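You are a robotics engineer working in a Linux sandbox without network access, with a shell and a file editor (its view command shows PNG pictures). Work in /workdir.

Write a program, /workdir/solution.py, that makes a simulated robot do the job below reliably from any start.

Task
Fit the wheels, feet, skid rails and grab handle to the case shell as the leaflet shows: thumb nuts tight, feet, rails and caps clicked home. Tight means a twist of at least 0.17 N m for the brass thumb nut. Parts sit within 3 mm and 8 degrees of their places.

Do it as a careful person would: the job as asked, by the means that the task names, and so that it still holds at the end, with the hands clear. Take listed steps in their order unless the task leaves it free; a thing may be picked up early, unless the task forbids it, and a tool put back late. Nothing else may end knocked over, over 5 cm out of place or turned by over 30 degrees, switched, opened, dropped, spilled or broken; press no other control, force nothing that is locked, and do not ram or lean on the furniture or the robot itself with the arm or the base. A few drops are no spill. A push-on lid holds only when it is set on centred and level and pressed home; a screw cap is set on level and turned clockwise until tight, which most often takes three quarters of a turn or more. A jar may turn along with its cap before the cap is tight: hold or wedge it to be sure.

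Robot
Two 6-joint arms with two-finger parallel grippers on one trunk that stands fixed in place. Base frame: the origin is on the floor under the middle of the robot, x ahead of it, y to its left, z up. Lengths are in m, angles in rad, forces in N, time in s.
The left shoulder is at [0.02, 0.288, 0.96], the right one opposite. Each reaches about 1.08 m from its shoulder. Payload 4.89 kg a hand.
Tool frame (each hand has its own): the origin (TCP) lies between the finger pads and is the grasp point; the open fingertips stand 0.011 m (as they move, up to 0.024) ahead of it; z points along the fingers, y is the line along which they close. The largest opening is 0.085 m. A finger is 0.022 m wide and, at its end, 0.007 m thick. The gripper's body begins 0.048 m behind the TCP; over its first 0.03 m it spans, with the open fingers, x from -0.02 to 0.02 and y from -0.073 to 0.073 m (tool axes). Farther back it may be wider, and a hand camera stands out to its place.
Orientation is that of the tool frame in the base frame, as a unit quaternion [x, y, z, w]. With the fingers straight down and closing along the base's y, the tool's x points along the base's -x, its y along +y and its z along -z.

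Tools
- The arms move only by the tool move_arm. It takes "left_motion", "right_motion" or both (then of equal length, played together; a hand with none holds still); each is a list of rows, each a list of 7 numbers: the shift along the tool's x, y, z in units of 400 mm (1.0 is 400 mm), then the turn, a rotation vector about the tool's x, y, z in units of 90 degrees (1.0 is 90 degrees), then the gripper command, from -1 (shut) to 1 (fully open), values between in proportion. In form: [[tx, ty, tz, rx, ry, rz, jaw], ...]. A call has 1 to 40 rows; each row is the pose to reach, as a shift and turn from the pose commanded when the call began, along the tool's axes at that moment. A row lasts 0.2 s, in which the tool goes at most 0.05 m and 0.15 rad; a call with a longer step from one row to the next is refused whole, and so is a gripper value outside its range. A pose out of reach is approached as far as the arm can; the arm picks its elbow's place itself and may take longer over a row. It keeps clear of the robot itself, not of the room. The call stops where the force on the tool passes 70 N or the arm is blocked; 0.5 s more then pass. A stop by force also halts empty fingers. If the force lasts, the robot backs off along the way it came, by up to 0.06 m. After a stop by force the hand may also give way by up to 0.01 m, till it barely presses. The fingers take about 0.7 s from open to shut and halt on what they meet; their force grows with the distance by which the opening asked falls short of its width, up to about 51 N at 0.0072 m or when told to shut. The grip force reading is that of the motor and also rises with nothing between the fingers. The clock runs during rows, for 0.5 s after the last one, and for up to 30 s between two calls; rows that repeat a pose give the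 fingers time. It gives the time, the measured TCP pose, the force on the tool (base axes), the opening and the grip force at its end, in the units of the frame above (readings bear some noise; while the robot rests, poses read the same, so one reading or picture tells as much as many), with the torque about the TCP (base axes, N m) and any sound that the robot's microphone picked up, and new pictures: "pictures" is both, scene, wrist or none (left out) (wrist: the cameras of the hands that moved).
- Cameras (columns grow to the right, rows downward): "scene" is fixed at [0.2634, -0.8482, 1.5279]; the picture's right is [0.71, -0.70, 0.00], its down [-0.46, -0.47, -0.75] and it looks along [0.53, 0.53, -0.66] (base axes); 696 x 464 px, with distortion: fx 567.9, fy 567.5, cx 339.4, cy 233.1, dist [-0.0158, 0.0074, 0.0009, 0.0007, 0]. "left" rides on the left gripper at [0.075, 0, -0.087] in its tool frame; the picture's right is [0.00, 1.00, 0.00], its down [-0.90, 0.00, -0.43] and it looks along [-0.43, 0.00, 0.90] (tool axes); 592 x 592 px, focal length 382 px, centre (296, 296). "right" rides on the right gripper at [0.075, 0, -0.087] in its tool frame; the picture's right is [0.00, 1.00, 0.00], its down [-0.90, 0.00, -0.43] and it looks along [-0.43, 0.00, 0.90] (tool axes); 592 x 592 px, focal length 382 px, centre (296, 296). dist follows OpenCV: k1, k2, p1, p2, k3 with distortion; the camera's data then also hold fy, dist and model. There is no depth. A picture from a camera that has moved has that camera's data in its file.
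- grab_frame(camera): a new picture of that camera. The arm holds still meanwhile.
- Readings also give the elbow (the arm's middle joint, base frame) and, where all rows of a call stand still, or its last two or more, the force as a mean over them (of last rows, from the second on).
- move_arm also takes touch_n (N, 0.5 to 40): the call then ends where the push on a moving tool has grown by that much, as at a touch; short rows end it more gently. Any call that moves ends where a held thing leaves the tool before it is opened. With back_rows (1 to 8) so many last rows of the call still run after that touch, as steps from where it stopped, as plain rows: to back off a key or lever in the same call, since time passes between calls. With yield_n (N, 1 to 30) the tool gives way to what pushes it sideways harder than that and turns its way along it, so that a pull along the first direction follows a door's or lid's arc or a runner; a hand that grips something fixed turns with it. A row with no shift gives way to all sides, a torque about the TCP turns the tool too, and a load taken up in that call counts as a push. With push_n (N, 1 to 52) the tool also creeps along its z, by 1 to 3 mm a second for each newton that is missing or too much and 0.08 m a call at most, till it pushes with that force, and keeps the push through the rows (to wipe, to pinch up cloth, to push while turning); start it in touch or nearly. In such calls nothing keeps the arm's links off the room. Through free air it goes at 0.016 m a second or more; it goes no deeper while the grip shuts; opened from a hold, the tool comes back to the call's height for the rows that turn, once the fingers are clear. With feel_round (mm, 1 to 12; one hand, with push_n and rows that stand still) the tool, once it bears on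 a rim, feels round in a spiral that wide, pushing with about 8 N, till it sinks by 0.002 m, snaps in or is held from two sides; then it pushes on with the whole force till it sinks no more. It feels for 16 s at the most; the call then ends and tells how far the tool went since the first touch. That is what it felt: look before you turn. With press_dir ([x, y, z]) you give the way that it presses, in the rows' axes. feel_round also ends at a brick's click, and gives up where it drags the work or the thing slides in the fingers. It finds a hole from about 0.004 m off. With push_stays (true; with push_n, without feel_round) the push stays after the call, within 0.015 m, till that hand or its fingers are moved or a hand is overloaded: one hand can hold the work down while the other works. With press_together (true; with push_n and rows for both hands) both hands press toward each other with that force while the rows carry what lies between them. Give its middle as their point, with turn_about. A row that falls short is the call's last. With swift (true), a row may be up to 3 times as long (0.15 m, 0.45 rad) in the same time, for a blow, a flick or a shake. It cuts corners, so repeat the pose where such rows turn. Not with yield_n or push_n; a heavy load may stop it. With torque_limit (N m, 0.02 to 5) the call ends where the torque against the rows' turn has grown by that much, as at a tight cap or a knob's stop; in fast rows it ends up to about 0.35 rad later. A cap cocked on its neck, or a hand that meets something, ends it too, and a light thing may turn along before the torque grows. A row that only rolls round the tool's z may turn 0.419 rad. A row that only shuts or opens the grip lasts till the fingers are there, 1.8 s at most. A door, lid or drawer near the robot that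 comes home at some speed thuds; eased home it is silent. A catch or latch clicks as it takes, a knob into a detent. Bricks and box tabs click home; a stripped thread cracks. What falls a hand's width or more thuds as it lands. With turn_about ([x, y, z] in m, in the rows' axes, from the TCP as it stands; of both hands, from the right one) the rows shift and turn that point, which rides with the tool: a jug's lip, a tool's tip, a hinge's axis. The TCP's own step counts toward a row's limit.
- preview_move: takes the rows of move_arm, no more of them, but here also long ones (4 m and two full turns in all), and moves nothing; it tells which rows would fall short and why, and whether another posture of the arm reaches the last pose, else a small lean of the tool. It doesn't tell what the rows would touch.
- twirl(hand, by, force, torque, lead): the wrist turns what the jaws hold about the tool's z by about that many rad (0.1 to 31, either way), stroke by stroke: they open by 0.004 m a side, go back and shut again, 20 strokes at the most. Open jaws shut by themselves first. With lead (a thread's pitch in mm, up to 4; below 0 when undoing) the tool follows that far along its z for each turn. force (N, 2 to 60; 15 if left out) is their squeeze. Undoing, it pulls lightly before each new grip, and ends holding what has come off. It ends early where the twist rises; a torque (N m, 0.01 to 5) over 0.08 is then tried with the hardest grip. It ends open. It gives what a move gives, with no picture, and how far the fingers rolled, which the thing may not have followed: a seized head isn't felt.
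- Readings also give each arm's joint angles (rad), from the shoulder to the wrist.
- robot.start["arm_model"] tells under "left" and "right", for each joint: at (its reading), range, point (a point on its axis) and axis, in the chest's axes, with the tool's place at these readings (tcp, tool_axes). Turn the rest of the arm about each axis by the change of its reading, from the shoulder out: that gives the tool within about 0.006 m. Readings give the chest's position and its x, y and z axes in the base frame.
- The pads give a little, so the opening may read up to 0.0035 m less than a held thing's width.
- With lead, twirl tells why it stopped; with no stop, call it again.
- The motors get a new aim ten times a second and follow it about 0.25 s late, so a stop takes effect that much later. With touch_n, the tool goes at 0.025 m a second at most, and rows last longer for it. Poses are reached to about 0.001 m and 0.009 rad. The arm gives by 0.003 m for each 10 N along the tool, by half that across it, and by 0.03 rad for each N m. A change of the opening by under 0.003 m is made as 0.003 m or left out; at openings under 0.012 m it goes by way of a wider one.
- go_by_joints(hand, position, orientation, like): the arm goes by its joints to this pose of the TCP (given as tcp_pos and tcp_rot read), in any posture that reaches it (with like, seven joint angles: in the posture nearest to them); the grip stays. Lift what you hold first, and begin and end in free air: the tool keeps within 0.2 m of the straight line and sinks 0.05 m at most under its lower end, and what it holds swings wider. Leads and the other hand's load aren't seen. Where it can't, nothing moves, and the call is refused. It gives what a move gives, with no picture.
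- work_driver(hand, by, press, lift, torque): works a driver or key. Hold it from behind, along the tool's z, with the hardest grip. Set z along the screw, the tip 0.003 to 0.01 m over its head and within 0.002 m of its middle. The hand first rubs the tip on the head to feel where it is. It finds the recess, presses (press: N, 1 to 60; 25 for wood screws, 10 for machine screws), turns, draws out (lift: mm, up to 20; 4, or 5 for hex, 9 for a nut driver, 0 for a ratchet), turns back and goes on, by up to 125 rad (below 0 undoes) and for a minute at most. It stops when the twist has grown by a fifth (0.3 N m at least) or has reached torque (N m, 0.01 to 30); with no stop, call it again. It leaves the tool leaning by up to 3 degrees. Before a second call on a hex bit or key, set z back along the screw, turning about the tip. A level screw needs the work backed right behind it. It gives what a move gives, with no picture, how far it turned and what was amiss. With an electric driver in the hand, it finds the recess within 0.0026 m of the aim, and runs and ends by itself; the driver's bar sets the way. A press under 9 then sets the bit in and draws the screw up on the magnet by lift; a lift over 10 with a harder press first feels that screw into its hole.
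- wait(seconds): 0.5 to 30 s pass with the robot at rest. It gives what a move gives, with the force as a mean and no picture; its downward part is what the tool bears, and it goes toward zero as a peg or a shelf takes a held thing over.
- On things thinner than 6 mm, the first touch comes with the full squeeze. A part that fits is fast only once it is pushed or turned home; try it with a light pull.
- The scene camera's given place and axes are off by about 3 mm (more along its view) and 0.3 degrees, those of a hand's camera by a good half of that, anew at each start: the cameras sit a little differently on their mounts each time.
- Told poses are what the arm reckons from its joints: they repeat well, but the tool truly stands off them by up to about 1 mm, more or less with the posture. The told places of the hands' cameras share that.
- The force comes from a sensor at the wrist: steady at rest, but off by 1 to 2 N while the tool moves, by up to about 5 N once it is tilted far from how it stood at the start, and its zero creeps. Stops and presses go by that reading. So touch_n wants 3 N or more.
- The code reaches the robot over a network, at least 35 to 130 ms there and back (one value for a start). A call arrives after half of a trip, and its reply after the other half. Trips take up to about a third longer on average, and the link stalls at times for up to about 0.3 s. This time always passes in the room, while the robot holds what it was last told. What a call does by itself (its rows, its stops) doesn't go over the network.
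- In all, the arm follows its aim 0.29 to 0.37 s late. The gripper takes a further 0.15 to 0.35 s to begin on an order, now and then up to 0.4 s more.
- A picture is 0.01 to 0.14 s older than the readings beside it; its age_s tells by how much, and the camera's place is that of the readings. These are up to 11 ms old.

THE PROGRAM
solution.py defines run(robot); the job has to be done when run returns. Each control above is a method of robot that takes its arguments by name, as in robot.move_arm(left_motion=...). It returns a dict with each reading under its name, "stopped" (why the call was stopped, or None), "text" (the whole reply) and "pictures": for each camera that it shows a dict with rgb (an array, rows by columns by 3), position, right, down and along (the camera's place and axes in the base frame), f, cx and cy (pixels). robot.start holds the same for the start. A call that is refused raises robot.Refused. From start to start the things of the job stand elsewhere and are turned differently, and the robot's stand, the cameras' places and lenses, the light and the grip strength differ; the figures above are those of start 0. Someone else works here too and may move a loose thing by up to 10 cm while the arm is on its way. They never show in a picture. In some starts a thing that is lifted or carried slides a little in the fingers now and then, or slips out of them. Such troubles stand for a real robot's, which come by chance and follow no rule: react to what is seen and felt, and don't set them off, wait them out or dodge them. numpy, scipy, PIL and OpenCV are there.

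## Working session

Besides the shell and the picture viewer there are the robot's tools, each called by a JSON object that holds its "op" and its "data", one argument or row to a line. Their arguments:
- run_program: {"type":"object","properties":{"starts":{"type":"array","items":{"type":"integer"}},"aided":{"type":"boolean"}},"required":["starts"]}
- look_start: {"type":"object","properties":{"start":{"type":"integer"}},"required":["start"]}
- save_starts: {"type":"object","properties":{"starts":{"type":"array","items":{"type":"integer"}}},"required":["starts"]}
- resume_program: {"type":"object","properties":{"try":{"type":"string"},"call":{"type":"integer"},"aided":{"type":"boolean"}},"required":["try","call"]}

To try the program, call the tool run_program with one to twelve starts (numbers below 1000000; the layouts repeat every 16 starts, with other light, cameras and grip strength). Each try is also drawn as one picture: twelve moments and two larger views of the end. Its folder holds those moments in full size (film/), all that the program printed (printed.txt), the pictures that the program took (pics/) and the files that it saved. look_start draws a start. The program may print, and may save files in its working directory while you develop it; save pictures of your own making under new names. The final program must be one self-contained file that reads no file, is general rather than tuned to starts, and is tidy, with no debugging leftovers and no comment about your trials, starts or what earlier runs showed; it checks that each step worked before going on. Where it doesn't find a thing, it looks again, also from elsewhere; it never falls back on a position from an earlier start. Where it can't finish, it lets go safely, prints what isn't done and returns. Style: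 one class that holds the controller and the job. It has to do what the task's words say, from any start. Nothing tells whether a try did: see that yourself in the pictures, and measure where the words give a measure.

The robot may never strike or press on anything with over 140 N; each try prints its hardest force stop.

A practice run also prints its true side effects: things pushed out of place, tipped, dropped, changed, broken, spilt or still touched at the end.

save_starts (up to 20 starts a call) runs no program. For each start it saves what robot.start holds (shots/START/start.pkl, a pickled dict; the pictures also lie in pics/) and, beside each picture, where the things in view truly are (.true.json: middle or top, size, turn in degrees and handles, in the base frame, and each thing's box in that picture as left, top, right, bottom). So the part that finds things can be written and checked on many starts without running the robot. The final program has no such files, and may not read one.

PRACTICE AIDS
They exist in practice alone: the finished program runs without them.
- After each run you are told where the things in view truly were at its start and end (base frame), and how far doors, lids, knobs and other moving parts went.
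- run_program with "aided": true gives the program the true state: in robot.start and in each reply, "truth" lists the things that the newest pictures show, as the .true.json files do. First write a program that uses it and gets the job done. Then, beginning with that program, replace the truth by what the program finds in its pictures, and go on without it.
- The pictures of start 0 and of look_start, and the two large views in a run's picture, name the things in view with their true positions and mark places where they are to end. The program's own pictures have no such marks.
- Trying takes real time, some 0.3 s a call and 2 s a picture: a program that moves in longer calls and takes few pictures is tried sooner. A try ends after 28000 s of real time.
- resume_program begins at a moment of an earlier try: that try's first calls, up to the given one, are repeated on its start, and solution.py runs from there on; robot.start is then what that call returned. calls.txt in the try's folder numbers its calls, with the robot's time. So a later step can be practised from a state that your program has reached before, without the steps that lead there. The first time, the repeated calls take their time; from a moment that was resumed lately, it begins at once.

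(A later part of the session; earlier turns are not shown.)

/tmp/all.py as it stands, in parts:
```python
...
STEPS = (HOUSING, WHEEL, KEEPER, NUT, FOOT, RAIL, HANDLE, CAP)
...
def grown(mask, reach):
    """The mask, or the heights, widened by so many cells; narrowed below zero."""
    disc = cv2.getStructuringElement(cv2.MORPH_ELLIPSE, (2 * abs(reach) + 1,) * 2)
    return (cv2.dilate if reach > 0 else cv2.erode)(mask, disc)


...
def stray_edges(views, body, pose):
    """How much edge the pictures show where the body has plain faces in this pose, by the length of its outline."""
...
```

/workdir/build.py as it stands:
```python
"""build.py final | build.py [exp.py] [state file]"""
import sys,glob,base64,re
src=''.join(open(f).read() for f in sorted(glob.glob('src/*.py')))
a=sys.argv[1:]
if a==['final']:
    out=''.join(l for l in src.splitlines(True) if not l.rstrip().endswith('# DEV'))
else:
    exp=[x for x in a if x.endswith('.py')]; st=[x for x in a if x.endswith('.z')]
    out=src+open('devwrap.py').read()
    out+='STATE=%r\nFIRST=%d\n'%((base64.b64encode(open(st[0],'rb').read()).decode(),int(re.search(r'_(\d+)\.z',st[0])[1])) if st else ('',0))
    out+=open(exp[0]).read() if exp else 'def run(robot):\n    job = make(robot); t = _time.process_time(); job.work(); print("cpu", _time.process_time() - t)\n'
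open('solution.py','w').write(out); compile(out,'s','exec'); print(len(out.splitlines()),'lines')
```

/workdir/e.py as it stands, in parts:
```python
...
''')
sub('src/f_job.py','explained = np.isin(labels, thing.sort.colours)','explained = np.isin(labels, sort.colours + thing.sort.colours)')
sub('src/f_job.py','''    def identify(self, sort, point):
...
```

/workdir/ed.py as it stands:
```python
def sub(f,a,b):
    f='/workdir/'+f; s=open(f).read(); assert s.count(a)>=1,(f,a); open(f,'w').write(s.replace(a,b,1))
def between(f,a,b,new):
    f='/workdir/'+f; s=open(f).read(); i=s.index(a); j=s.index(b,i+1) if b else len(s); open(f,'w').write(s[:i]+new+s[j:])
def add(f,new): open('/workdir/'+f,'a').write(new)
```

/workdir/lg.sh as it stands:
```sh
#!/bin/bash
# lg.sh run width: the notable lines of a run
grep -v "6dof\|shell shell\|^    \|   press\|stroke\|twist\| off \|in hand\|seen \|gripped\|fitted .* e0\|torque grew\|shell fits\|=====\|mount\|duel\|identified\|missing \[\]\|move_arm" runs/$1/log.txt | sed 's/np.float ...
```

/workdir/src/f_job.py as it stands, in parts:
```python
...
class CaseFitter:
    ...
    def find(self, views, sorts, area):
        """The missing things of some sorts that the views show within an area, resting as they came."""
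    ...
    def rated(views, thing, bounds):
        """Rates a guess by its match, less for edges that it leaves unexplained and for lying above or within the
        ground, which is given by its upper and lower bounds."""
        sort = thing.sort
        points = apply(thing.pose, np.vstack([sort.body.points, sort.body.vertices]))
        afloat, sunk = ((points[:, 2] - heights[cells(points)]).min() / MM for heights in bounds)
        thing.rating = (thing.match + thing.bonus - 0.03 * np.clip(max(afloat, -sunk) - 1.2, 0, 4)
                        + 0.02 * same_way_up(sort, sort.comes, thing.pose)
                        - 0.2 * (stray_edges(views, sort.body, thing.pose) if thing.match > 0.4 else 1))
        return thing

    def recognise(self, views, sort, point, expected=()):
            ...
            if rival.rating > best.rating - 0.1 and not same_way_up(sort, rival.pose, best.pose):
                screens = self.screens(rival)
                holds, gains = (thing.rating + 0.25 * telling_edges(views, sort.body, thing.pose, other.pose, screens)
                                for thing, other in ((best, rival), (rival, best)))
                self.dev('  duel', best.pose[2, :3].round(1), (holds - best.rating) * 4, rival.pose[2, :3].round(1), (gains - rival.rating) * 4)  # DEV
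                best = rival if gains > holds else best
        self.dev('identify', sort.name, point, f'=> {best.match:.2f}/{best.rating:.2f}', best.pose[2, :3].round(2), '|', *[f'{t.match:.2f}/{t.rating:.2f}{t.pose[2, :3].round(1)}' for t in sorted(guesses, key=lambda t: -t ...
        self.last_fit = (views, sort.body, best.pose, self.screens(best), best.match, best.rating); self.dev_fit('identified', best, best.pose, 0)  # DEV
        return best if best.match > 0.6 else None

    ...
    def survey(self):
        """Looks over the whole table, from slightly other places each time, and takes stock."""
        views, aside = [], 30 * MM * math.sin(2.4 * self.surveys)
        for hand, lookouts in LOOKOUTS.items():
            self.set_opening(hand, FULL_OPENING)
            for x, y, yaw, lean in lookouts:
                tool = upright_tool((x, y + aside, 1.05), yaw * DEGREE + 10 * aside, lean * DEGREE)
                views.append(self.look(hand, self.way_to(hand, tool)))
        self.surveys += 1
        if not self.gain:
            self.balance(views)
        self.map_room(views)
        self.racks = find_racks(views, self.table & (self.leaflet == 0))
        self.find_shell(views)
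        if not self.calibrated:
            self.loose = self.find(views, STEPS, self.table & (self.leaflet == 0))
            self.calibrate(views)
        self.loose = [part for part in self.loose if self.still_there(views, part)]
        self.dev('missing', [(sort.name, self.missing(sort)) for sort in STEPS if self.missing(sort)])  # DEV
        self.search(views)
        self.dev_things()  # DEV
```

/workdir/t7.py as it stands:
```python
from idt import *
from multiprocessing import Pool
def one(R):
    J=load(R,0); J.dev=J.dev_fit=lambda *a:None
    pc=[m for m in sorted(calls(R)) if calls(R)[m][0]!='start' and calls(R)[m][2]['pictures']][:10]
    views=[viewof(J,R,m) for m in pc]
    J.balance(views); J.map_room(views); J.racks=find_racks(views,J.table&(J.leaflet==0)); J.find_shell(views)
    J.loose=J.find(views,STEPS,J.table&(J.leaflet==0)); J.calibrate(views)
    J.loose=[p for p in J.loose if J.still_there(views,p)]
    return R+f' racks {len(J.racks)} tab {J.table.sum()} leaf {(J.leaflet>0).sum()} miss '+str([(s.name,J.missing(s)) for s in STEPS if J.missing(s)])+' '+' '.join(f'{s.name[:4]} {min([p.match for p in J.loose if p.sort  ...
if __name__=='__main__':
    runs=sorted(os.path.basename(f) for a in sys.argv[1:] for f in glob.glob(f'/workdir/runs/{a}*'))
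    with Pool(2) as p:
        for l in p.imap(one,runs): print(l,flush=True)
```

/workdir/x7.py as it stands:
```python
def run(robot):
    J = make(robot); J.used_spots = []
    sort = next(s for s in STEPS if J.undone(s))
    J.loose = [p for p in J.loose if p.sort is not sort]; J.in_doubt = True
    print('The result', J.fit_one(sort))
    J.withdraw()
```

View /workdir/v/a.png

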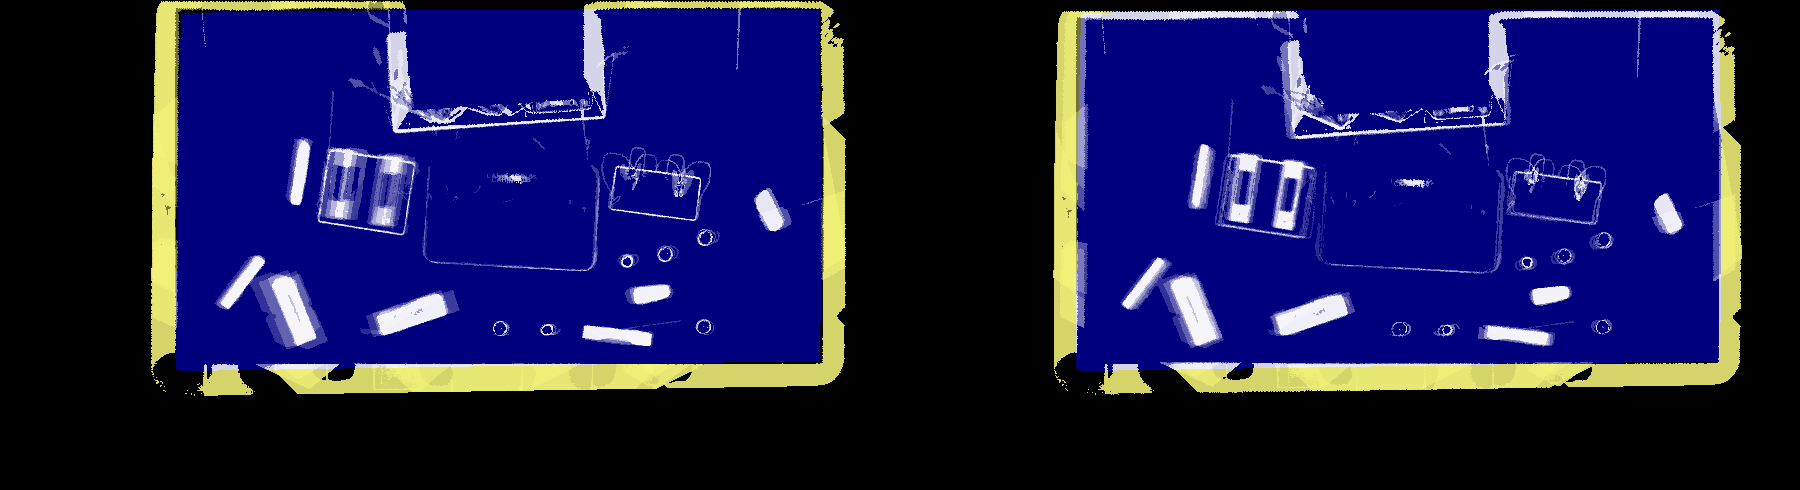

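```bash
cd /workdir && python - <<'E'
from ed import *
sub('src/f_job.py','self.loose = self.find(views, STEPS, self.table & (self.leaflet == 0))','self.loose = self.find(views, STEPS, grown(self.table & (self.leaflet == 0), -8))')
sub('t7.py','J.find(views,STEPS,J.table&(J.leaflet==0))','J.find(views,STEPS,grown(J.table&(J.leaflet==0),-8))')
sub('t5.py',"EV=[","EV=[('026',49,516,'x'),('026',49,533,'y'),('026',49,550,'none'),('026',49,656,'none'),('026',49,760,'none'),('026',49,630,'none'),")
E
python t7.py 023 024 | cut -c1-12,40-; grep -n "identify rail" runs/026_start49/log.txt | awk '$0 ~ /=> 0\.[678]/' | cut -c1-150; python t5.py | cut -c1-150
```

```text
023_start33 11 miss [('thumb nut', 1)] hous 0.88 whee 0.83 keep 0.85 thum 0.87 foot 0.87 rail 0.88 hand 0.82 cap 0.89
023_start36 20 miss [] hous 0.89 whee 0.75 keep 0.85 thum 0.82 foot 0.85 rail 0.74 hand 0.82 cap 0.85
023_start37 34 miss [] hous 0.89 whee 0.83 keep 0.85 thum 0.89 foot 0.88 rail 0.86 hand 0.82 cap 0.92
023_start39 78 miss [] hous 0.90 whee 0.84 keep 0.87 thum 0.88 foot 0.84 rail 0.82 hand 0.85 cap 0.90
023_start41 16 miss [] hous 0.87 whee 0.81 keep 0.87 thum 0.91 foot 0.91 rail 0.86 hand 0.79 cap 0.89
023_start42 23 miss [] hous 0.82 whee 0.84 keep 0.86 thum 0.91 foot 0.85 rail 0.81 hand 0.85 cap 0.90
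023_start45 07 miss [] hous 0.87 whee 0.84 keep 0.86 thum 0.89 foot 0.89 rail 0.90 hand 0.84 cap 0.90
023_start47 75 miss [] hous 0.93 whee 0.86 keep 0.85 thum 0.92 foot 0.90 rail 0.89 hand 0.88 cap 0.92
024_start48 93 miss [] hous 0.88 whee 0.82 keep 0.87 thum 0.91 foot 0.93 rail 0.90 hand 0.84 cap 0.93
024_start49 01 miss [] hous 0.87 whee 0.83 keep 0.85 thum 0.85 foot 0.88 rail 0.89 hand 0.84 cap 0.87
024_start50 43 miss [] hous 0.90 whee 0.85 keep 0.85 thum 0.89 foot 0.88 rail 0.82 hand 0.87 cap 0.91
024_start51 59 miss [] hous 0.86 whee 0.83 keep 0.85 thum 0.92 foot 0.84 rail 0.91 hand 0.81 cap 0.92
024_start52 73 miss [] hous 0.90 whee 0.84 keep 0.84 thum 0.92 foot 0.92 rail 0.88 hand 0.82 cap 0.93
024_start53 90 miss [] hous 0.90 whee 0.85 keep 0.85 thum 0.89 foot 0.88 rail 0.92 hand 0.80 cap 0.92
024_start54 50 miss [('foot', 1)] hous 0.87 whee 0.84 keep 0.81 thum 0.90 foot 0.81 rail 0.86 hand 0.79 cap 0.92
024_start55 58 miss [] hous 0.88 whee 0.84 keep 0.85 thum 0.86 foot 0.85 rail 0.87 hand 0.86 cap 0.91
11:[516 1546s] identify rail [1.03 0.25 0.76] => 0.79/0.70 [-0.99  0.08 -0.1 ] | 0.76/0.68[ 0.9  0.1 -0.4] 0.78/0.63[-0.5  0.1  0.8]
1089:[985 4227s] identify rail [ 0.73 -0.34  0.75] => 0.81/0.58 [-0.92 -0.36  0.13] | 0.65/0.47[ 1.  -0.3  0.1] 0.63/0.45[ 1.  -0.3  0.1]
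49 516 rail true x got [-1. 0.1 -0.2] | [-1. 0.1 -0.2] m0.85 r0.75 s0.21 [-0.1 0.1 1. ] m0.85 r0.71 s0.53 [ 0.2 0.1 -1. ] m0.79 r0.66 s0.37
49 533 rail true y got [0 1. 0.] | [0 1. 0.] m0.82 r0.78 s0.20 [ 1. 0 -0.] m0.26 r0.06 s0.22 [0 0 1.] m0.21 r-0.09 s0.35
49 550 rail true none got [-1. -0.1 0.1] | [-1. -0.1 0.1] m0.59 r0.41 s0.03 [ 0 0 -1.] m0.55 r0.37 s0.02 [-0.5 0 -0.9] m0.54 r0.36 s0.03
49 656 rail true none got [1. 0.1 0.1] | [-0.5 0.2 -0.9] m0.61 r0.44 s0.02 [1. 0.1 0.1] m0.60 r0.42 s0.04 [-1. 0.1 -0.1] m0.59 r0.41 s0.01
49 760 rail true none got [ 1. 0 -0.] | [-0.8 0.1 0.5] m0.58 r0.41 s0.03 [-0.4 0 0.9] m0.56 r0.39 s0.02 [ 1. 0 -0.] m0.52 r0.38 s0.10
49 630 rail true none got [ 0 0 1.] | [ 0 0 1.] m0.22 r0.04 s0.71 [-1. 0 -0.] m0.19 r-0.01 s0.71 [ 0 0 -1.] m0.18 r-0.02 s1.00
49 498 rail true x got [ 1. -0.1 -0.1] | [ 1. -0.1 -0.1] m0.83 r0.73 s0.26 [ 0.1 -0.1 1. ] m0.84 r0.71 s0.54 [ 0.2 0.1 -1. ] m0.81 r0.68 s0.39
49 510 rail true x got [1. 0.1 0 ] | [1. 0.1 0 ] m0.71 r0.56 s0.48 [0 0 -1.] m0.71 r0.51 s1.00 [0 0.1 1. ] m0.72 r0.49 s1.00
49 599 rail true x got [1. 0 0.] | [1. 0 0.] m0.76 r0.71 s0.23 [0 0 1.] m0.83 r0.69 s0.78 [-0.8 0 0.7] m0.71 r0.52 s0.50
49 2192 rail true x got [ 1. 0 0.] | [ 1. 0 0.] m0.78 r0.75 s0.14 [0 0 1.] m0.77 r0.66 s0.68 [ 0 0 -1.] m0.71 r0.55 s0.80
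49 2281 rail true x got [1. 0 0.] | [1. 0 0.] m0.74 r0.74 s0.02 [ 0 0 1.] m0.75 r0.63 s0.71 [0 0 -1.] m0.72 r0.51 s0.75
49 2384 rail true x got [-1. 0 -0.] | [-1. 0 -0.] m0.75 r0.72 s0.17 [0 0 1.] m0.74 r0.61 s0.75 [ 0 0 -1.] m0.69 r0.48 s0.80
50 366 rail true z got [0 0 1.] | [0 0 1.] m0.83 r0.85 s0.00 [1. 0 0.1] m0.83 r0.71 s0.07 [ 0 0 -1.] m0.79 r0.63 s0.36
41 79 rail true z got [0 0 1.] | [0 0 1.] m0.82 r0.83 s0.04 [ 1. 0 0.1] m0.84 r0.75 s0.13 [ 0.1 0 -1. ] m0.80 r0.64 s0.33
47 133 rail true z got [-0.1 0 1. ] | [-0.1 0 1. ] m0.85 r0.78 s0.06 [-1. 0 -0.1] m0.79 r0.66 s0.22 [-0.3 0 1. ] m0.70 r0.61 s0.19
47 146 rail true z got [-0.1 0 1. ] | [-0.1 0 1. ] m0.83 r0.78 s0.08 [ 1. 0 -0.1] m0.79 r0.67 s0.24 [-0.3 0 1. ] m0.69 r0.59 s0.25
50 138 thumb n true - got [ 0 0 -1.] | [ 0 0 -1.] m0.83 r0.82 s0.06 [ 0.2 -0.2 -1. ] m0.68 r0.52 s0.40 [0 0 1.] m0.83 r0.51 s1.00
52 143 thumb n true - got [ 0 0 -1.] | [ 0 0 -1.] m0.80 r0.78 s0.12 [0 0 1.] m0.83 r0.48 s1.00 [ 1. 0 0.] m0.50 r0.45 s0.22
53 311 thumb n true - got [0 0 -1.] | [0 0 -1.] m0.72 r0.68 s0.21 [0 0 1.] m0.69 r0.51 s1.00 [-0.3 0 -0.9] m0.66 r0.46 s0.54
54 332 thumb n true - got [ 0 0 -1.] | [ 0 0 -1.] m0.83 r0.81 s0.08 [0 0 1.] m0.81 r0.49 s1.00 [ 0.3 0.4 -0.9] m0.70 r0.44 s0.53
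37 184 thumb n true - got [ 0 0 -1.] | [ 0 0 -1.] m0.85 r0.82 s0.16 [0 0 1.] m0.87 r0.55 s1.00 [ 0 0.6 -0.8] m0.68 r0.44 s0.32
52 40 thumb n true z got [0 0 1.] | [0 0 1.] m0.88 r0.90 s0.02 [0 0 -1.] m0.71 r0.65 s0.05 [0.1 0.4 0.9] m0.75 r0.62 s0.36
53 329 thumb n true z got [0 0 1.] | [0 0 1.] m0.79 r0.81 s0.01 [ 0 0 -1.] m0.67 r0.59 s0.12 [-0.5 0.1 -0.9] m0.62 r0.52 s0.22
36 154 thumb n true z got [0 0 1.] | [0 0 1.] m0.78 r0.77 s0.19 [-0.2 -0.1 1. ] m0.74 r0.64 s0.27 [-0.1 -0.5 0.9] m0.70 r0.60 s0.24
52 218 thumb n true x got [-0.7 -0.7 0 ] | [-0.7 -0.7 0 ] m0.77 r0.75 s0.12 [-0.7 -0.5 -0.5] m0.56 r0.43 s0.40 [-0.7 -0.6 0.4] m0.58 r0.40 s0.49
54 651 cap true - got [0 0 -1.] | [0 0 -1.] m0.84 r0.83 s0.06 [0 -1. 0.] m0.71 r0.71 s0.02 [ 0 0 1.] m0.83 r0.68 s0.61
54 664 cap true - got [0 0 -1.] | [0 0 -1.] m0.85 r0.84 s0.06 [-0.7 -0.7 0 ] m0.72 r0.72 s0.00 [0 0 1.] m0.87 r0.71 s0.58
54 628 cap true z got [0 0 1.] | [0 0 1.] m0.86 r0.83 s0.00 [ 0 0 -1.] m0.78 r0.69 s0.07 [ 1. 0 -0.] m0.69 r0.68 s0.02
54 694 cap true z got [ 0 0 1.] | [ 0 0 1.] m0.89 r0.86 s0.00 [0 0 -1.] m0.80 r0.72 s0.09 [ 1. 0 0.] m0.70 r0.69 s0.01
53 94 cap true z got [0 0 1.] | [0 0 1.] m0.90 r0.92 s0.00 [ 0 0 -1.] m0.81 r0.69 s0.13 [0 -1. -0.] m0.68 r0.67 s0.03
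36 181 cap true z got [ 0 0 1.] | [ 0 0 1.] m0.78 r0.80 s0.00 [ 1. 0 -0.] m0.66 r0.65 s0.03 [0 0 -1.] m0.68 r0.63 s0.23
54 571 cap true x got [0 1. 0.] | [0 1. 0.] m0.85 r0.85 s0.00 [0 0.8 0.6] m0.65 r0.59 s0.05 [ 0.8 0 -0.6] m0.65 r0.58 s0.09
53 35 housing true z got [0 0 1.] | [0 0 1.] m0.83 r0.77 s0.10 [ 0 0 -1.] m0.81 r0.71 s0.20 [ 1. 0 -0.] m0.75 r0.45 s1.00
33 49 housing true z got [0 0 1.] | [0 0 1.] m0.81 r0.81 s0.10 [0 0 -1.] m0.79 r0.75 s0.20 [ 1. 0 -0.] m0.74 r0.48 s1.00
36 250 housing true ? got [0 0 -1.] | [0 0 -1.] m0.87 r0.86 s0.04 [ 0 0 1.] m0.83 r0.83 s0.09 [ 1. 0 -0.] m0.67 r0.47 s1.00
37 71 housing true z got [0 0 1.] | [0 0 1.] m0.80 r0.79 s0.17 [0 0 -1.] m0.78 r0.73 s0.25 [ 1. 0 -0.] m0.68 r0.48 s1.00
39 42 housing true z got [0 0 1.] | [0 0 1.] m0.86 r0.85 s0.17 [ 0 0 -1.] m0.86 r0.81 s0.25 [-1. 0 0.] m0.67 r0.47 s1.00
41 262 housing true ? got [0 0 -1.] | [0 0 -1.] m0.70 r0.67 s0.14 [0 0 1.] m0.68 r0.66 s0.20 [-1. 0 0.] m0.67 r0.47 s1.00
42 34 housing true z got [ 0 0 1.] | [ 0 0 1.] m0.87 r0.87 s0.09 [0 0 -1.] m0.84 r0.80 s0.20 [1. 0 0.] m0.64 r0.42 s1.00
47 50 housing true z got [0 0 1.] | [0 0 1.] m0.71 r0.68 s0.22 [ 0 0 -1.] m0.67 r0.60 s0.32 [-1. 0 -0.] m0.75 r0.47 s1.00
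36 93 housing true x got [-1. 0 0.] | [-1. 0 0.] m0.83 r0.79 s0.18 [ 0 0 1.] m0.57 r0.53 s0.31 [0 0 -1.] m0.58 r0.51 s0.33
39 89 housing true x got [ 1. 0 -0.] | [ 1. 0 -0.] m0.80 r0.69 s0.57 [0 0 1.] m0.59 r0.47 s0.71 [0 0 -1.] m0.59 r0.44 s0.74
```

```bash
cd /workdir && python - <<'E'
from ed import *
sub('src/f_job.py','- 0.2 * (stray_edges(','- 0.3 * (stray_edges(')
sub('src/f_job.py','return best if best.match > 0.6 else None','return best if best.match > 0.63 else None')
E
python idt.py 026 49/985; python build.py x7.py runs/026_start49/state_560.z
```

```text
49 985 rail [ 0.73 -0.34 0.75] => 0.19/-0.16 [-0.35 -0.46 0.81] | 0.18/-0.17[ 0.4 -0.5 -0.8] 0.18/-0.17[-0.4 0.5 -0.8]
1998 lines
```

{"op": "resume_program", "data": {
  "try": "026_start49",
  "call": 560
}}

```text
start 49: the program ran to its end; ended at 2049 s after 70 calls; force stops 0; side effects: none; picture: runs/027_start49/film.png
truly, at the start (base frame, m): teal case shell middle [0.827, -0.063, 0.785], turned 86.0 degrees; black wheel housing middle [0.799, 0.168, 0.759], turned 93.0 degrees; orange case wheel middle [0.968, -0.313, 0.78], turned 166.0 degrees; grey axle keeper middle [0.954, 0.268, 0.759], turned -90.0 degrees; black wheel housing middle [0.771, 0.267, 0.759], turned -98.0 degrees; orange case wheel middle [0.946, -0.401, 0.78], turned 166.0 degrees; grey axle keeper middle [0.954, 0.178, 0.759], turned -90.0 degrees; black grab handle middle [0.725, -0.356, 0.757], turned -82.0 degrees; black case foot middle [0.827, -0.287, 0.754], turned -162.0 degrees; grey skid rail middle [1.019, 0.386, 0.748], turned 72.0 degrees; red handle cap middle [0.961, -0.514, 0.747], turned -10.0 degrees; black case foot middle [0.844, -0.361, 0.754], turned 142.0 degrees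; grey skid rail middle [0.844, 0.442, 0.748], turned 97.0 degrees; red handle cap middle [0.826, -0.42, 0.747], turned -164.0 degrees; brass thumb nut middle [1.096, -0.429, 0.746], turned 162.0 degrees; brass thumb nut middle [0.869, -0.445, 0.746], turned -91.0 degrees
truly, at the end (base frame, m): teal case shell middle [0.778, -0.069, 0.785], turned 92.0 degrees; black wheel housing middle [0.755, -0.204, 0.799], turned -88.0 degrees; orange case wheel middle [0.746, 0.066, 0.814], turned -178.0 degrees; grey axle keeper middle [0.746, 0.065, 0.821], turned -88.0 degrees; black wheel housing middle [0.746, 0.066, 0.799], turned -88.0 degrees; orange case wheel middle [0.756, -0.204, 0.814], turned -178.0 degrees; grey axle keeper middle [0.755, -0.204, 0.821], turned -88.0 degrees; black grab handle middle [0.725, -0.356, 0.757], turned -82.0 degrees; black case foot middle [0.859, -0.201, 0.813], turned -65.0 degrees; grey skid rail middle [0.753, -0.141, 0.788], turned -88.0 degrees; red handle cap middle [0.961, -0.514, 0.747], turned -10.0 degrees; black case foot middle [0.85, 0.069, 0.813], turned -154.0 degrees; grey skid rail middle [0.748, 0.002, 0.788], turned 92.0 degrees; red handle cap middle [0.826, -0.42, 0.747], turned -164.0 degrees; brass thumb nut middle [0.798, 0.067, 0.83], turned 122.0 degrees; brass thumb nut middle [0.703, -0.206, 0.83], turned -130.0 degrees
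The result True
```

```bash
cd /workdir && ./lg.sh 027_start49 170
```

```text
[572 1824s] missing [('rail', 1)]
[577 1848s] identify rail [ 0.73 -0.07  0.79] => 0.44/0.33 [-0. -0.  1.] | 0.46/0.34[-1.  0.  0.] 0.46/0.34[-1.  0.  0.]
[581 1891s] identify rail [0.84 0.42 0.79] => 0.83/0.77 [-0.  1.  0.] | 0.19/-0.11[ 1. -0. -0.] 0.19/-0.11[ 1. -0. -0.]
[581 1891s] shift rail left 3.006 from [-0.  1.  0.] to [0. 0. 1.] tilt 30.0
[584 1918s] near rail e0.87 c0.96 [ 0.06 -0.06 -0.  ] [ 0.    0.   -0.01] 
[585 1921s] down to grasp None -0.765
[590 1936s] set down rail [0.78 0.21 0.74] [0. 0. 1.] 4.711 4.578
[596 1955s] identify rail [0.78 0.21 0.75] => 0.83/0.85 [-0. -0.  1.] | 0.84/0.79[ 1. -0. -0.] 0.84/0.79[ 1. -0. -0.]
[596 1955s] plan rail left 0.341 lean 0.0
[600 1991s] near rail e0.54 c0.90 [ 0.28 -0.44  0.  ] [-0.   -0.   -0.03] 
[601 1994s] down to grasp None -0.016
[609 2012s] down rail row 4 TOUCH [ 0.7  -0.18  6.44]
[614 2019s] down rail row 4 TOUCH [ 1.32 -0.25  1.73]
[626 2035s] pressed rail True 0.111
The result True
```

```bash
cd /workdir && python build.py && cp -r src bak_028
```

```text
1994 lines
```

{"op": "run_program", "data": {
  "starts": [56,57,58,59,60,61,62,63]
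}}

```text
start 56: the program ran to its end; ended at 1753 s after 652 calls; force stops 0; side effects: none; picture: runs/028_start56/film.png
truly, at the start (base frame, m): teal case shell middle [0.819, -0.041, 0.785], turned -90.0 degrees; black wheel housing middle [0.738, 0.194, 0.759], turned -65.0 degrees; orange case wheel middle [1.0, -0.31, 0.78], turned 177.0 degrees; grey axle keeper middle [0.92, 0.312, 0.759], turned -68.0 degrees; black wheel housing middle [0.673, -0.035, 0.759], turned 176.0 degrees; orange case wheel middle [0.996, -0.4, 0.78], turned 177.0 degrees; grey axle keeper middle [0.953, 0.229, 0.759], turned -68.0 degrees; black grab handle middle [0.681, -0.221, 0.757], turned -88.0 degrees; black case foot middle [0.984, -0.199, 0.754], turned 67.0 degrees; grey skid rail middle [0.759, 0.322, 0.748], turned 65.0 degrees; red handle cap middle [0.678, -0.483, 0.747], turned 127.0 degrees; black case foot middle [0.869, -0.568, 0.754], turned 169.0 degrees; grey skid rail middle [0.868, 0.417, 0.748], turned -82.0 degrees; red handle cap middle [0.73, -0.378, 0.747], turned 71.0 degrees; brass thumb nut middle [0.816, -0.439, 0.746], turned 67.0 degrees; brass thumb nut middle [0.839, -0.319, 0.746], turned 128.0 degrees
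truly, at the end (base frame, m): teal case shell middle [0.724, -0.06, 0.785], turned -92.0 degrees; black wheel housing middle [0.758, 0.073, 0.799], turned -92.0 degrees; orange case wheel middle [0.757, 0.073, 0.814], turned 178.0 degrees; grey axle keeper middle [0.757, 0.073, 0.821], turned -92.0 degrees; black wheel housing middle [0.747, -0.197, 0.799], turned 88.0 degrees; orange case wheel middle [0.747, -0.196, 0.814], turned 178.0 degrees; grey axle keeper middle [0.746, -0.197, 0.821], turned -92.0 degrees; black grab handle middle [0.657, -0.057, 0.797], turned 88.0 degrees; black case foot middle [0.654, 0.077, 0.813], turned -113.0 degrees; grey skid rail middle [0.755, 0.01, 0.788], turned 87.0 degrees; red handle cap middle [0.654, -0.112, 0.794], turned -128.0 degrees; black case foot middle [0.643, -0.192, 0.813], turned 99.0 degrees; grey skid rail middle [0.749, -0.134, 0.788], turned -92.0 degrees; red handle cap middle [0.658, -0.004, 0.794], turned 171.0 degrees; brass thumb nut middle [0.799, -0.199, 0.83], turned 87.0 degrees; brass thumb nut middle [0.706, 0.075, 0.83], turned 111.0 degrees
Setback: the handle has moved
Setback: the foot does not go on
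All parts are fitted.

start 57: the program ran to its end; ended at 1659 s after 626 calls; force stops 0; side effects: none; picture: runs/028_start57/film.png
truly, at the start (base frame, m): teal case shell middle [0.899, 0.003, 0.785], turned 90.0 degrees; black wheel housing middle [0.654, 0.118, 0.759], turned 9.0 degrees; orange case wheel middle [0.928, -0.239, 0.78], turned -171.0 degrees; grey axle keeper middle [0.939, 0.333, 0.759], turned -87.0 degrees; black wheel housing middle [0.714, 0.31, 0.759], turned 84.0 degrees; orange case wheel middle [0.942, -0.328, 0.78], turned -171.0 degrees; grey axle keeper middle [0.943, 0.243, 0.759], turned -87.0 degrees; black grab handle middle [0.793, -0.325, 0.757], turned 41.0 degrees; black case foot middle [0.625, -0.135, 0.754], turned 61.0 degrees; grey skid rail middle [0.736, 0.196, 0.748], turned 164.0 degrees; red handle cap middle [0.755, -0.508, 0.747], turned 137.0 degrees; black case foot middle [0.876, -0.446, 0.754], turned -152.0 degrees; grey skid rail middle [0.893, 0.493, 0.748], turned 147.0 degrees; red handle cap middle [1.028, -0.201, 0.747], turned 141.0 degrees; brass thumb nut middle [0.67, -0.035, 0.746], turned -84.0 degrees; brass thumb nut middle [0.737, -0.19, 0.746], turned -159.0 degrees
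truly, at the end (base frame, m): teal case shell middle [0.784, -0.035, 0.785], turned 108.0 degrees; black wheel housing middle [0.799, -0.172, 0.799], turned -72.0 degrees; orange case wheel middle [0.718, 0.086, 0.814], turned -162.0 degrees; grey axle keeper middle [0.716, 0.085, 0.821], turned -72.0 degrees; black wheel housing middle [0.717, 0.086, 0.799], turned 108.0 degrees; orange case wheel middle [0.799, -0.172, 0.814], turned -162.0 degrees; grey axle keeper middle [0.798, -0.172, 0.821], turned -72.0 degrees; black grab handle middle [0.849, -0.014, 0.797], turned 107.0 degrees; black case foot middle [0.816, 0.117, 0.813], turned -84.0 degrees; grey skid rail middle [0.736, 0.025, 0.788], turned 108.0 degrees; red handle cap middle [0.865, -0.066, 0.794], turned 79.0 degrees; black case foot middle [0.897, -0.14, 0.813], turned -87.0 degrees; grey skid rail middle [0.779, -0.112, 0.788], turned 108.0 degrees; red handle cap middle [0.833, 0.037, 0.794], turned -98.0 degrees; brass thumb nut middle [0.848, -0.156, 0.83], turned -85.0 degrees; brass thumb nut middle [0.749, -0.188, 0.83], turned 171.0 degrees
All parts are fitted.

start 58: the program ran to its end; ended at 1769 s after 571 calls; force stops 0; side effects: none; picture: runs/028_start58/film.png
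truly, at the start (base frame, m): teal case shell middle [0.866, -0.056, 0.785], turned 94.0 degrees; black wheel housing middle [0.758, 0.187, 0.759], turned -83.0 degrees; orange case wheel middle [0.937, -0.336, 0.78], turned -157.0 degrees; grey axle keeper middle [0.955, 0.313, 0.759], turned -93.0 degrees; black wheel housing middle [0.765, 0.265, 0.759], turned -88.0 degrees; orange case wheel middle [0.972, -0.419, 0.78], turned -157.0 degrees; grey axle keeper middle [0.95, 0.223, 0.759], turned -93.0 degrees; black grab handle middle [0.707, -0.31, 0.757], turned -167.0 degrees; black case foot middle [0.832, -0.332, 0.754], turned 122.0 degrees; grey skid rail middle [0.695, 0.314, 0.748], turned -92.0 degrees; red handle cap middle [0.924, -0.544, 0.747], turned -8.0 degrees; black case foot middle [1.014, -0.207, 0.754], turned -92.0 degrees; grey skid rail middle [0.75, 0.371, 0.748], turned -93.0 degrees; red handle cap middle [0.811, -0.546, 0.747], turned -92.0 degrees; brass thumb nut middle [0.684, -0.226, 0.746], turned 63.0 degrees; brass thumb nut middle [0.807, -0.491, 0.746], turned -3.0 degrees
truly, at the end (base frame, m): teal case shell middle [0.731, 0.002, 0.785], turned 92.0 degrees; black wheel housing middle [0.708, -0.134, 0.799], turned 92.0 degrees; orange case wheel middle [0.709, -0.134, 0.814], turned -178.0 degrees; grey axle keeper middle [0.7, 0.136, 0.821], turned -88.0 degrees; black wheel housing middle [0.699, 0.135, 0.799], turned -88.0 degrees; orange case wheel middle [0.699, 0.135, 0.814], turned 2.0 degrees; grey axle keeper middle [0.707, -0.134, 0.821], turned -88.0 degrees; black grab handle middle [0.799, 0.005, 0.797], turned -88.0 degrees; black case foot middle [0.812, -0.13, 0.813], turned -58.0 degrees;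 grey skid rail middle [0.701, 0.073, 0.788], turned -88.0 degrees; red handle cap middle [0.798, 0.058, 0.794], turned 99.0 degrees; black case foot middle [0.803, 0.14, 0.813], turned -84.0 degrees; grey skid rail middle [0.706, -0.071, 0.788], turned -88.0 degrees; red handle cap middle [0.801, -0.05, 0.794], turned -167.0 degrees; brass thumb nut middle [0.656, -0.136, 0.83], turned 15.0 degrees; brass thumb nut middle [0.76, -0.132, 0.83], turned 7.0 degrees
Setback: no housing is to be seen
Setback: the thumb nut is not where it was
All parts are fitted.

start 59: the program ran to its end; ended at 1929 s after 523 calls; force stops 0; side effects: none; picture: runs/028_start59/film.png
truly, at the start (base frame, m): teal case shell middle [0.82, -0.16, 0.785], turned -90.0 degrees; black wheel housing middle [0.713, 0.368, 0.759], turned 32.0 degrees; orange case wheel middle [0.925, -0.435, 0.78], turned 178.0 degrees; grey axle keeper middle [0.899, 0.213, 0.759], turned -90.0 degrees; black wheel housing middle [0.745, 0.092, 0.759], turned -177.0 degrees; orange case wheel middle [0.922, -0.525, 0.78], turned 178.0 degrees; grey axle keeper middle [0.898, 0.123, 0.759], turned -90.0 degrees; black grab handle middle [0.719, -0.544, 0.757], turned 30.0 degrees; black case foot middle [0.986, -0.323, 0.754], turned -142.0 degrees; grey skid rail middle [0.725, 0.23, 0.748], turned 118.0 degrees; red handle cap middle [0.66, -0.183, 0.747], turned -161.0 degrees; black case foot middle [0.772, -0.666, 0.754], turned 142.0 degrees; grey skid rail middle [0.85, 0.348, 0.748], turned 87.0 degrees; red handle cap middle [0.655, -0.421, 0.747], turned 54.0 degrees; brass thumb nut middle [0.996, -0.438, 0.746], turned -49.0 degrees; brass thumb nut middle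 [0.911, -0.603, 0.746], turned 90.0 degrees
truly, at the end (base frame, m): teal case shell middle [0.726, -0.101, 0.785], turned -92.0 degrees; black wheel housing middle [0.759, 0.032, 0.799], turned -92.0 degrees; orange case wheel middle [0.75, -0.238, 0.814], turned 178.0 degrees; grey axle keeper middle [0.758, 0.032, 0.821], turned -92.0 degrees; black wheel housing middle [0.749, -0.237, 0.799], turned 88.0 degrees; orange case wheel middle [0.76, 0.032, 0.814], turned 178.0 degrees; grey axle keeper middle [0.749, -0.237, 0.821], turned -91.0 degrees; black grab handle middle [0.719, -0.544, 0.757], turned 30.0 degrees; black case foot middle [0.986, -0.323, 0.754], turned -142.0 degrees; grey skid rail middle [0.725, 0.23, 0.748], turned 118.0 degrees; red handle cap middle [0.729, -0.448, 0.747], turned 179.0 degrees; black case foot middle [0.772, -0.666, 0.754], turned 142.0 degrees; grey skid rail middle [0.85, 0.348, 0.748], turned 87.0 degrees; red handle cap middle [0.655, -0.421, 0.747], turned 54.0 degrees; brass thumb nut middle [0.996, -0.438, 0.746], turned -49.0 degrees; brass thumb nut middle [0.801, -0.239, 0.83], turned 166.0 degrees
Setback: no thumb nut is to be seen
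Setback: no thumb nut is to be seen
Setback: no thumb nut is to be seen
Setback: no thumb nut is to be seen
Setback: no thumb nut is to be seen
Setback: no thumb nut is to be seen
Setback: no thumb nut is to be seen
Setback: no thumb nut is to be seen
Setback: no thumb nut is to be seen
Setback: no thumb nut is to be seen
Setback: no thumb nut is to be seen
Setback: no thumb nut is to be seen
Setback: no thumb nut is to be seen
Setback: no thumb nut is to be seen
Setback: no thumb nut is to be seen
Setback: no thumb nut is to be seen
Setback: no thumb nut is to be seen
Setback: no thumb nut is to be seen
Setback: no thumb nut is to be seen
Setback: no thumb nut is to be seen
Not fitted: 1 x thumb nut, 2 x foot, 2 x rail, 1 x handle, 2 x cap

start 60: the program ran to its end; ended at 2286 s after 704 calls; force stops 0; side effects: none; picture: runs/028_start60/film.png
truly, at the start (base frame, m): teal case shell middle [0.841, -0.064, 0.785], turned -86.0 degrees; black wheel housing middle [0.681, 0.071, 0.759], turned 7.0 degrees; orange case wheel middle [0.937, -0.315, 0.78], turned 180.0 degrees; grey axle keeper middle [1.03, 0.279, 0.759], turned -98.0 degrees; black wheel housing middle [0.844, 0.268, 0.759], turned -106.0 degrees; orange case wheel middle [0.937, -0.405, 0.78], turned 180.0 degrees; grey axle keeper middle [1.018, 0.189, 0.759], turned -98.0 degrees; black grab handle middle [0.701, -0.555, 0.757], turned -156.0 degrees; black case foot middle [0.663, -0.113, 0.754], turned 108.0 degrees; grey skid rail middle [0.766, 0.343, 0.748], turned -102.0 degrees; red handle cap middle [0.655, -0.283, 0.747], turned -24.0 degrees; black case foot middle [0.807, -0.303, 0.754], turned 112.0 degrees; grey skid rail middle [0.765, 0.498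, 0.748], turned -16.0 degrees; red handle cap middle [0.702, -0.364, 0.747], turned -155.0 degrees; brass thumb nut middle [1.007, -0.499, 0.746], turned 33.0 degrees; brass thumb nut middle [0.743, -0.311, 0.746], turned 145.0 degrees
truly, at the end (base frame, m): teal case shell middle [0.725, -0.062, 0.785], turned -88.0 degrees; black wheel housing middle [0.758, -0.196, 0.799], turned -88.0 degrees; orange case wheel middle [0.758, -0.196, 0.814], turned -177.0 degrees; grey axle keeper middle [0.749, 0.074, 0.821], turned -88.0 degrees; black wheel housing middle [0.749, 0.074, 0.799], turned -88.0 degrees; orange case wheel middle [0.749, 0.074, 0.814], turned -178.0 degrees; grey axle keeper middle [0.758, -0.196, 0.821], turned -88.0 degrees; black grab handle middle [0.658, -0.065, 0.797], turned -88.0 degrees; black case foot middle [0.645, 0.07, 0.813], turned 130.0 degrees; grey skid rail middle [0.751, 0.011, 0.788], turned -88.0 degrees; red handle cap middle [0.659, -0.118, 0.794], turned 40.0 degrees; black case foot middle [0.654, -0.2, 0.813], turned 97.0 degrees; grey skid rail middle [0.756, -0.133, 0.788], turned -88.0 degrees; red handle cap middle [0.655, -0.011, 0.794], turned -51.0 degrees; brass thumb nut middle [0.801, 0.075, 0.83], turned 20.0 degrees; brass thumb nut middle [0.706, -0.198, 0.83], turned 124.0 degrees
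Setback: a part slipped from the left hand
Setback: a part slipped from the right hand
Setback: the thumb nut has moved
Setback: a part slipped from the right hand
Setback: the thumb nut has tilted in the fingers
All parts are fitted.

start 61: the program ran to its end; ended at 2219 s after 644 calls; force stops 0; side effects: none; picture: runs/028_start61/film.png
truly, at the start (base frame, m): teal case shell middle [0.866, -0.052, 0.785], turned -93.0 degrees; black wheel housing middle [0.792, 0.167, 0.759], turned -84.0 degrees; orange case wheel middle [0.994, -0.316, 0.78], turned 174.0 degrees; grey axle keeper middle [1.013, 0.287, 0.759], turned -84.0 degrees; black wheel housing middle [0.815, 0.247, 0.759], turned -83.0 degrees; orange case wheel middle [0.984, -0.406, 0.78], turned 174.0 degrees; grey axle keeper middle [1.023, 0.197, 0.759], turned -84.0 degrees; black grab handle middle [0.705, -0.374, 0.757], turned 100.0 degrees; black case foot middle [0.702, -0.167, 0.754], turned 32.0 degrees; grey skid rail middle [0.745, 0.4, 0.748], turned -87.0 degrees; red handle cap middle [0.807, -0.53, 0.747], turned 175.0 degrees; black case foot middle [1.076, -0.13, 0.754], turned 83.0 degrees; grey skid rail middle [0.813, 0.314, 0.748], turned -94.0 degrees; red handle cap middle [0.761, -0.504, 0.747], turned 53.0 degrees; brass thumb nut middle [0.717, 0.027, 0.746], turned -167.0 degrees; brass thumb nut middle [0.846, -0.41, 0.746], turned 44.0 degrees
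truly, at the end (base frame, m): teal case shell middle [0.776, -0.016, 0.785], turned -94.0 degrees; black wheel housing middle [0.795, -0.152, 0.799], turned -93.0 degrees; orange case wheel middle [0.812, 0.117, 0.814], turned 176.0 degrees; grey axle keeper middle [0.812, 0.118, 0.821], turned -94.0 degrees; black wheel housing middle [0.812, 0.118, 0.799], turned -94.0 degrees; orange case wheel middle [0.795, -0.151, 0.814], turned 177.0 degrees; grey axle keeper middle [0.795, -0.152, 0.821], turned -94.0 degrees; black grab handle middle [0.705, -0.374, 0.757], turned 100.0 degrees; black case foot middle [0.692, -0.146, 0.813], turned 98.0 degrees; grey skid rail middle [0.745, 0.4, 0.748], turned -87.0 degrees; red handle cap middle [0.807, -0.53, 0.747], turned 175.0 degrees; black case foot middle [1.076, -0.13, 0.754], turned 83.0 degrees; grey skid rail middle [0.813, 0.314, 0.748], turned -94.0 degrees; red handle cap middle [0.761, -0.504, 0.747], turned 53.0 degrees; brass thumb nut middle [0.864, 0.114, 0.83], turned -178.0 degrees; brass thumb nut middle [0.761, 0.121, 0.83], turned 1.0 degrees
Setback: no way to bring the foot to its seat
Setback: no way to bring the foot to its seat
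Setback: no way to bring the foot to its seat
Setback: no way to bring the foot to its seat
Setback: no way to bring the foot to its seat
Setback: no way to bring the foot to its seat
Setback: no way to bring the foot to its seat
Setback: no way to bring the foot to its seat
Setback: no way to bring the foot to its seat
Setback: no way to bring the foot to its seat
Setback: no way to bring the foot to its seat
Setback: no way to bring the foot to its seat
Setback: no way to bring the foot to its seat
Setback: no way to bring the foot to its seat
Setback: no way to bring the foot to its seat
Setback: no way to bring the foot to its seat
Setback: no way to bring the foot to its seat
Setback: no way to bring the foot to its seat
Setback: no way to bring the foot to its seat
Setback: no way to bring the foot to its seat
Not fitted: 1 x foot, 2 x rail, 1 x handle, 2 x cap

start 62: the program ran to its end; ended at 1472 s after 543 calls; force stops 0; side effects: none; picture: runs/028_start62/film.png
truly, at the start (base frame, m): teal case shell middle [0.848, -0.048, 0.785], turned 91.0 degrees; black wheel housing middle [0.731, 0.196, 0.759], turned -80.0 degrees; orange case wheel middle [0.938, -0.289, 0.78], turned -172.0 degrees; grey axle keeper middle [0.897, 0.312, 0.759], turned -81.0 degrees; black wheel housing middle [0.667, 0.472, 0.759], turned 166.0 degrees; orange case wheel middle [0.951, -0.378, 0.78], turned -172.0 degrees; grey axle keeper middle [0.911, 0.223, 0.759], turned -81.0 degrees; black grab handle middle [0.684, -0.416, 0.757], turned -104.0 degrees; black case foot middle [0.714, -0.552, 0.754], turned -54.0 degrees; grey skid rail middle [0.71, 0.318, 0.748], turned -107.0 degrees; red handle cap middle [0.826, -0.483, 0.747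], turned 95.0 degrees; black case foot middle [0.704, -0.242, 0.754], turned -86.0 degrees; grey skid rail middle [0.792, 0.443, 0.748], turned 96.0 degrees; red handle cap middle [0.641, -0.281, 0.747], turned -129.0 degrees; brass thumb nut middle [0.936, -0.492, 0.746], turned -22.0 degrees; brass thumb nut middle [0.773, -0.378, 0.746], turned -104.0 degrees
truly, at the end (base frame, m): teal case shell middle [0.739, 0.009, 0.785], turned 97.0 degrees; black wheel housing middle [0.695, 0.138, 0.799], turned -83.0 degrees; orange case wheel middle [0.728, -0.129, 0.814], turned -174.0 degrees; grey axle keeper middle [0.695, 0.138, 0.821], turned -83.0 degrees; black wheel housing middle [0.728, -0.129, 0.799], turned -83.0 degrees; orange case wheel middle [0.695, 0.138, 0.814], turned -172.0 degrees; grey axle keeper middle [0.728, -0.129, 0.821], turned -84.0 degrees; black grab handle middle [0.806, 0.017, 0.797], turned -83.0 degrees; black case foot middle [0.798, 0.152, 0.813], turned -79.0 degrees; grey skid rail middle [0.72, -0.066, 0.788], turned -83.0 degrees; red handle cap middle [0.813, -0.037, 0.794], turned -154.0 degrees; black case foot middle [0.831, -0.116, 0.813], turned -95.0 degrees; grey skid rail middle [0.703, 0.077, 0.788], turned 97.0 degrees; red handle cap middle [0.8, 0.07, 0.794], turned -32.0 degrees; brass thumb nut middle [0.779, -0.122, 0.83], turned -25.0 degrees; brass thumb nut middle [0.643, 0.133, 0.83], turned -106.0 degrees
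Setback: the foot has moved
All parts are fitted.

start 63: the program ran to its end; ended at 1615 s after 563 calls; force stops 0; side effects: none; picture: runs/028_start63/film.png
truly, at the start (base frame, m): teal case shell middle [0.813, -0.04, 0.785], turned 180.0 degrees; black wheel housing middle [0.719, 0.122, 0.759], turned 84.0 degrees; orange case wheel middle [1.048, -0.286, 0.78], turned 167.0 degrees; grey axle keeper middle [0.941, 0.289, 0.759], turned -87.0 degrees; black wheel housing middle [0.93, 0.434, 0.759], turned -131.0 degrees; orange case wheel middle [1.027, -0.374, 0.78], turned 167.0 degrees; grey axle keeper middle [0.945, 0.199, 0.759], turned -87.0 degrees; black grab handle middle [0.683, -0.34, 0.757], turned -91.0 degrees; black case foot middle [0.933, -0.438, 0.754], turned 75.0 degrees; grey skid rail middle [0.699, 0.294, 0.748], turned 77.0 degrees; red handle cap middle [0.76, -0.204, 0.747], turned 164.0 degrees; black case foot middle [0.832, -0.212, 0.754], turned -120.0 degrees; grey skid rail middle [0.748, 0.416, 0.748], turned -13.0 degrees; red handle cap middle [0.747, -0.33, 0.747], turned 140.0 degrees; brass thumb nut middle [0.95, -0.193, 0.746], turned 105.0 degrees; brass thumb nut middle [0.656, -0.219, 0.746], turned -105.0 degrees
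truly, at the end (base frame, m): teal case shell middle [0.717, 0.001, 0.785], turned 94.0 degrees; black wheel housing middle [0.68, 0.134, 0.799], turned -86.0 degrees; orange case wheel middle [0.68, 0.133, 0.814], turned -175.0 degrees; grey axle keeper middle [0.679, 0.133, 0.821], turned -86.0 degrees; black wheel housing middle [0.699, -0.136, 0.799], turned -86.0 degrees; orange case wheel middle [0.699, -0.136, 0.814], turned -176.0 degrees; grey axle keeper middle [0.699, -0.136, 0.821], turned -86.0 degrees; black grab handle middle [0.785, 0.006, 0.797], turned 94.0 degrees; black case foot middle [0.803, -0.128, 0.813], turned -82.0 degrees; grey skid rail middle [0.684, 0.07, 0.788], turned 95.0 degrees; red handle cap middle [0.789, -0.048, 0.794], turned -99.0 degrees; black case foot middle [0.783, 0.141, 0.813], turned 72.0 degrees; grey skid rail middle [0.695, -0.073, 0.788], turned -85.0 degrees; brass thumb nut middle [0.627, 0.129, 0.83], turned -127.0 degrees; brass thumb nut middle [0.731, 0.137, 0.83], turned -79.0 degrees; brass thumb nut middle [0.648, -0.14, 0.83], turned -20.0 degrees
All parts are fitted.
```

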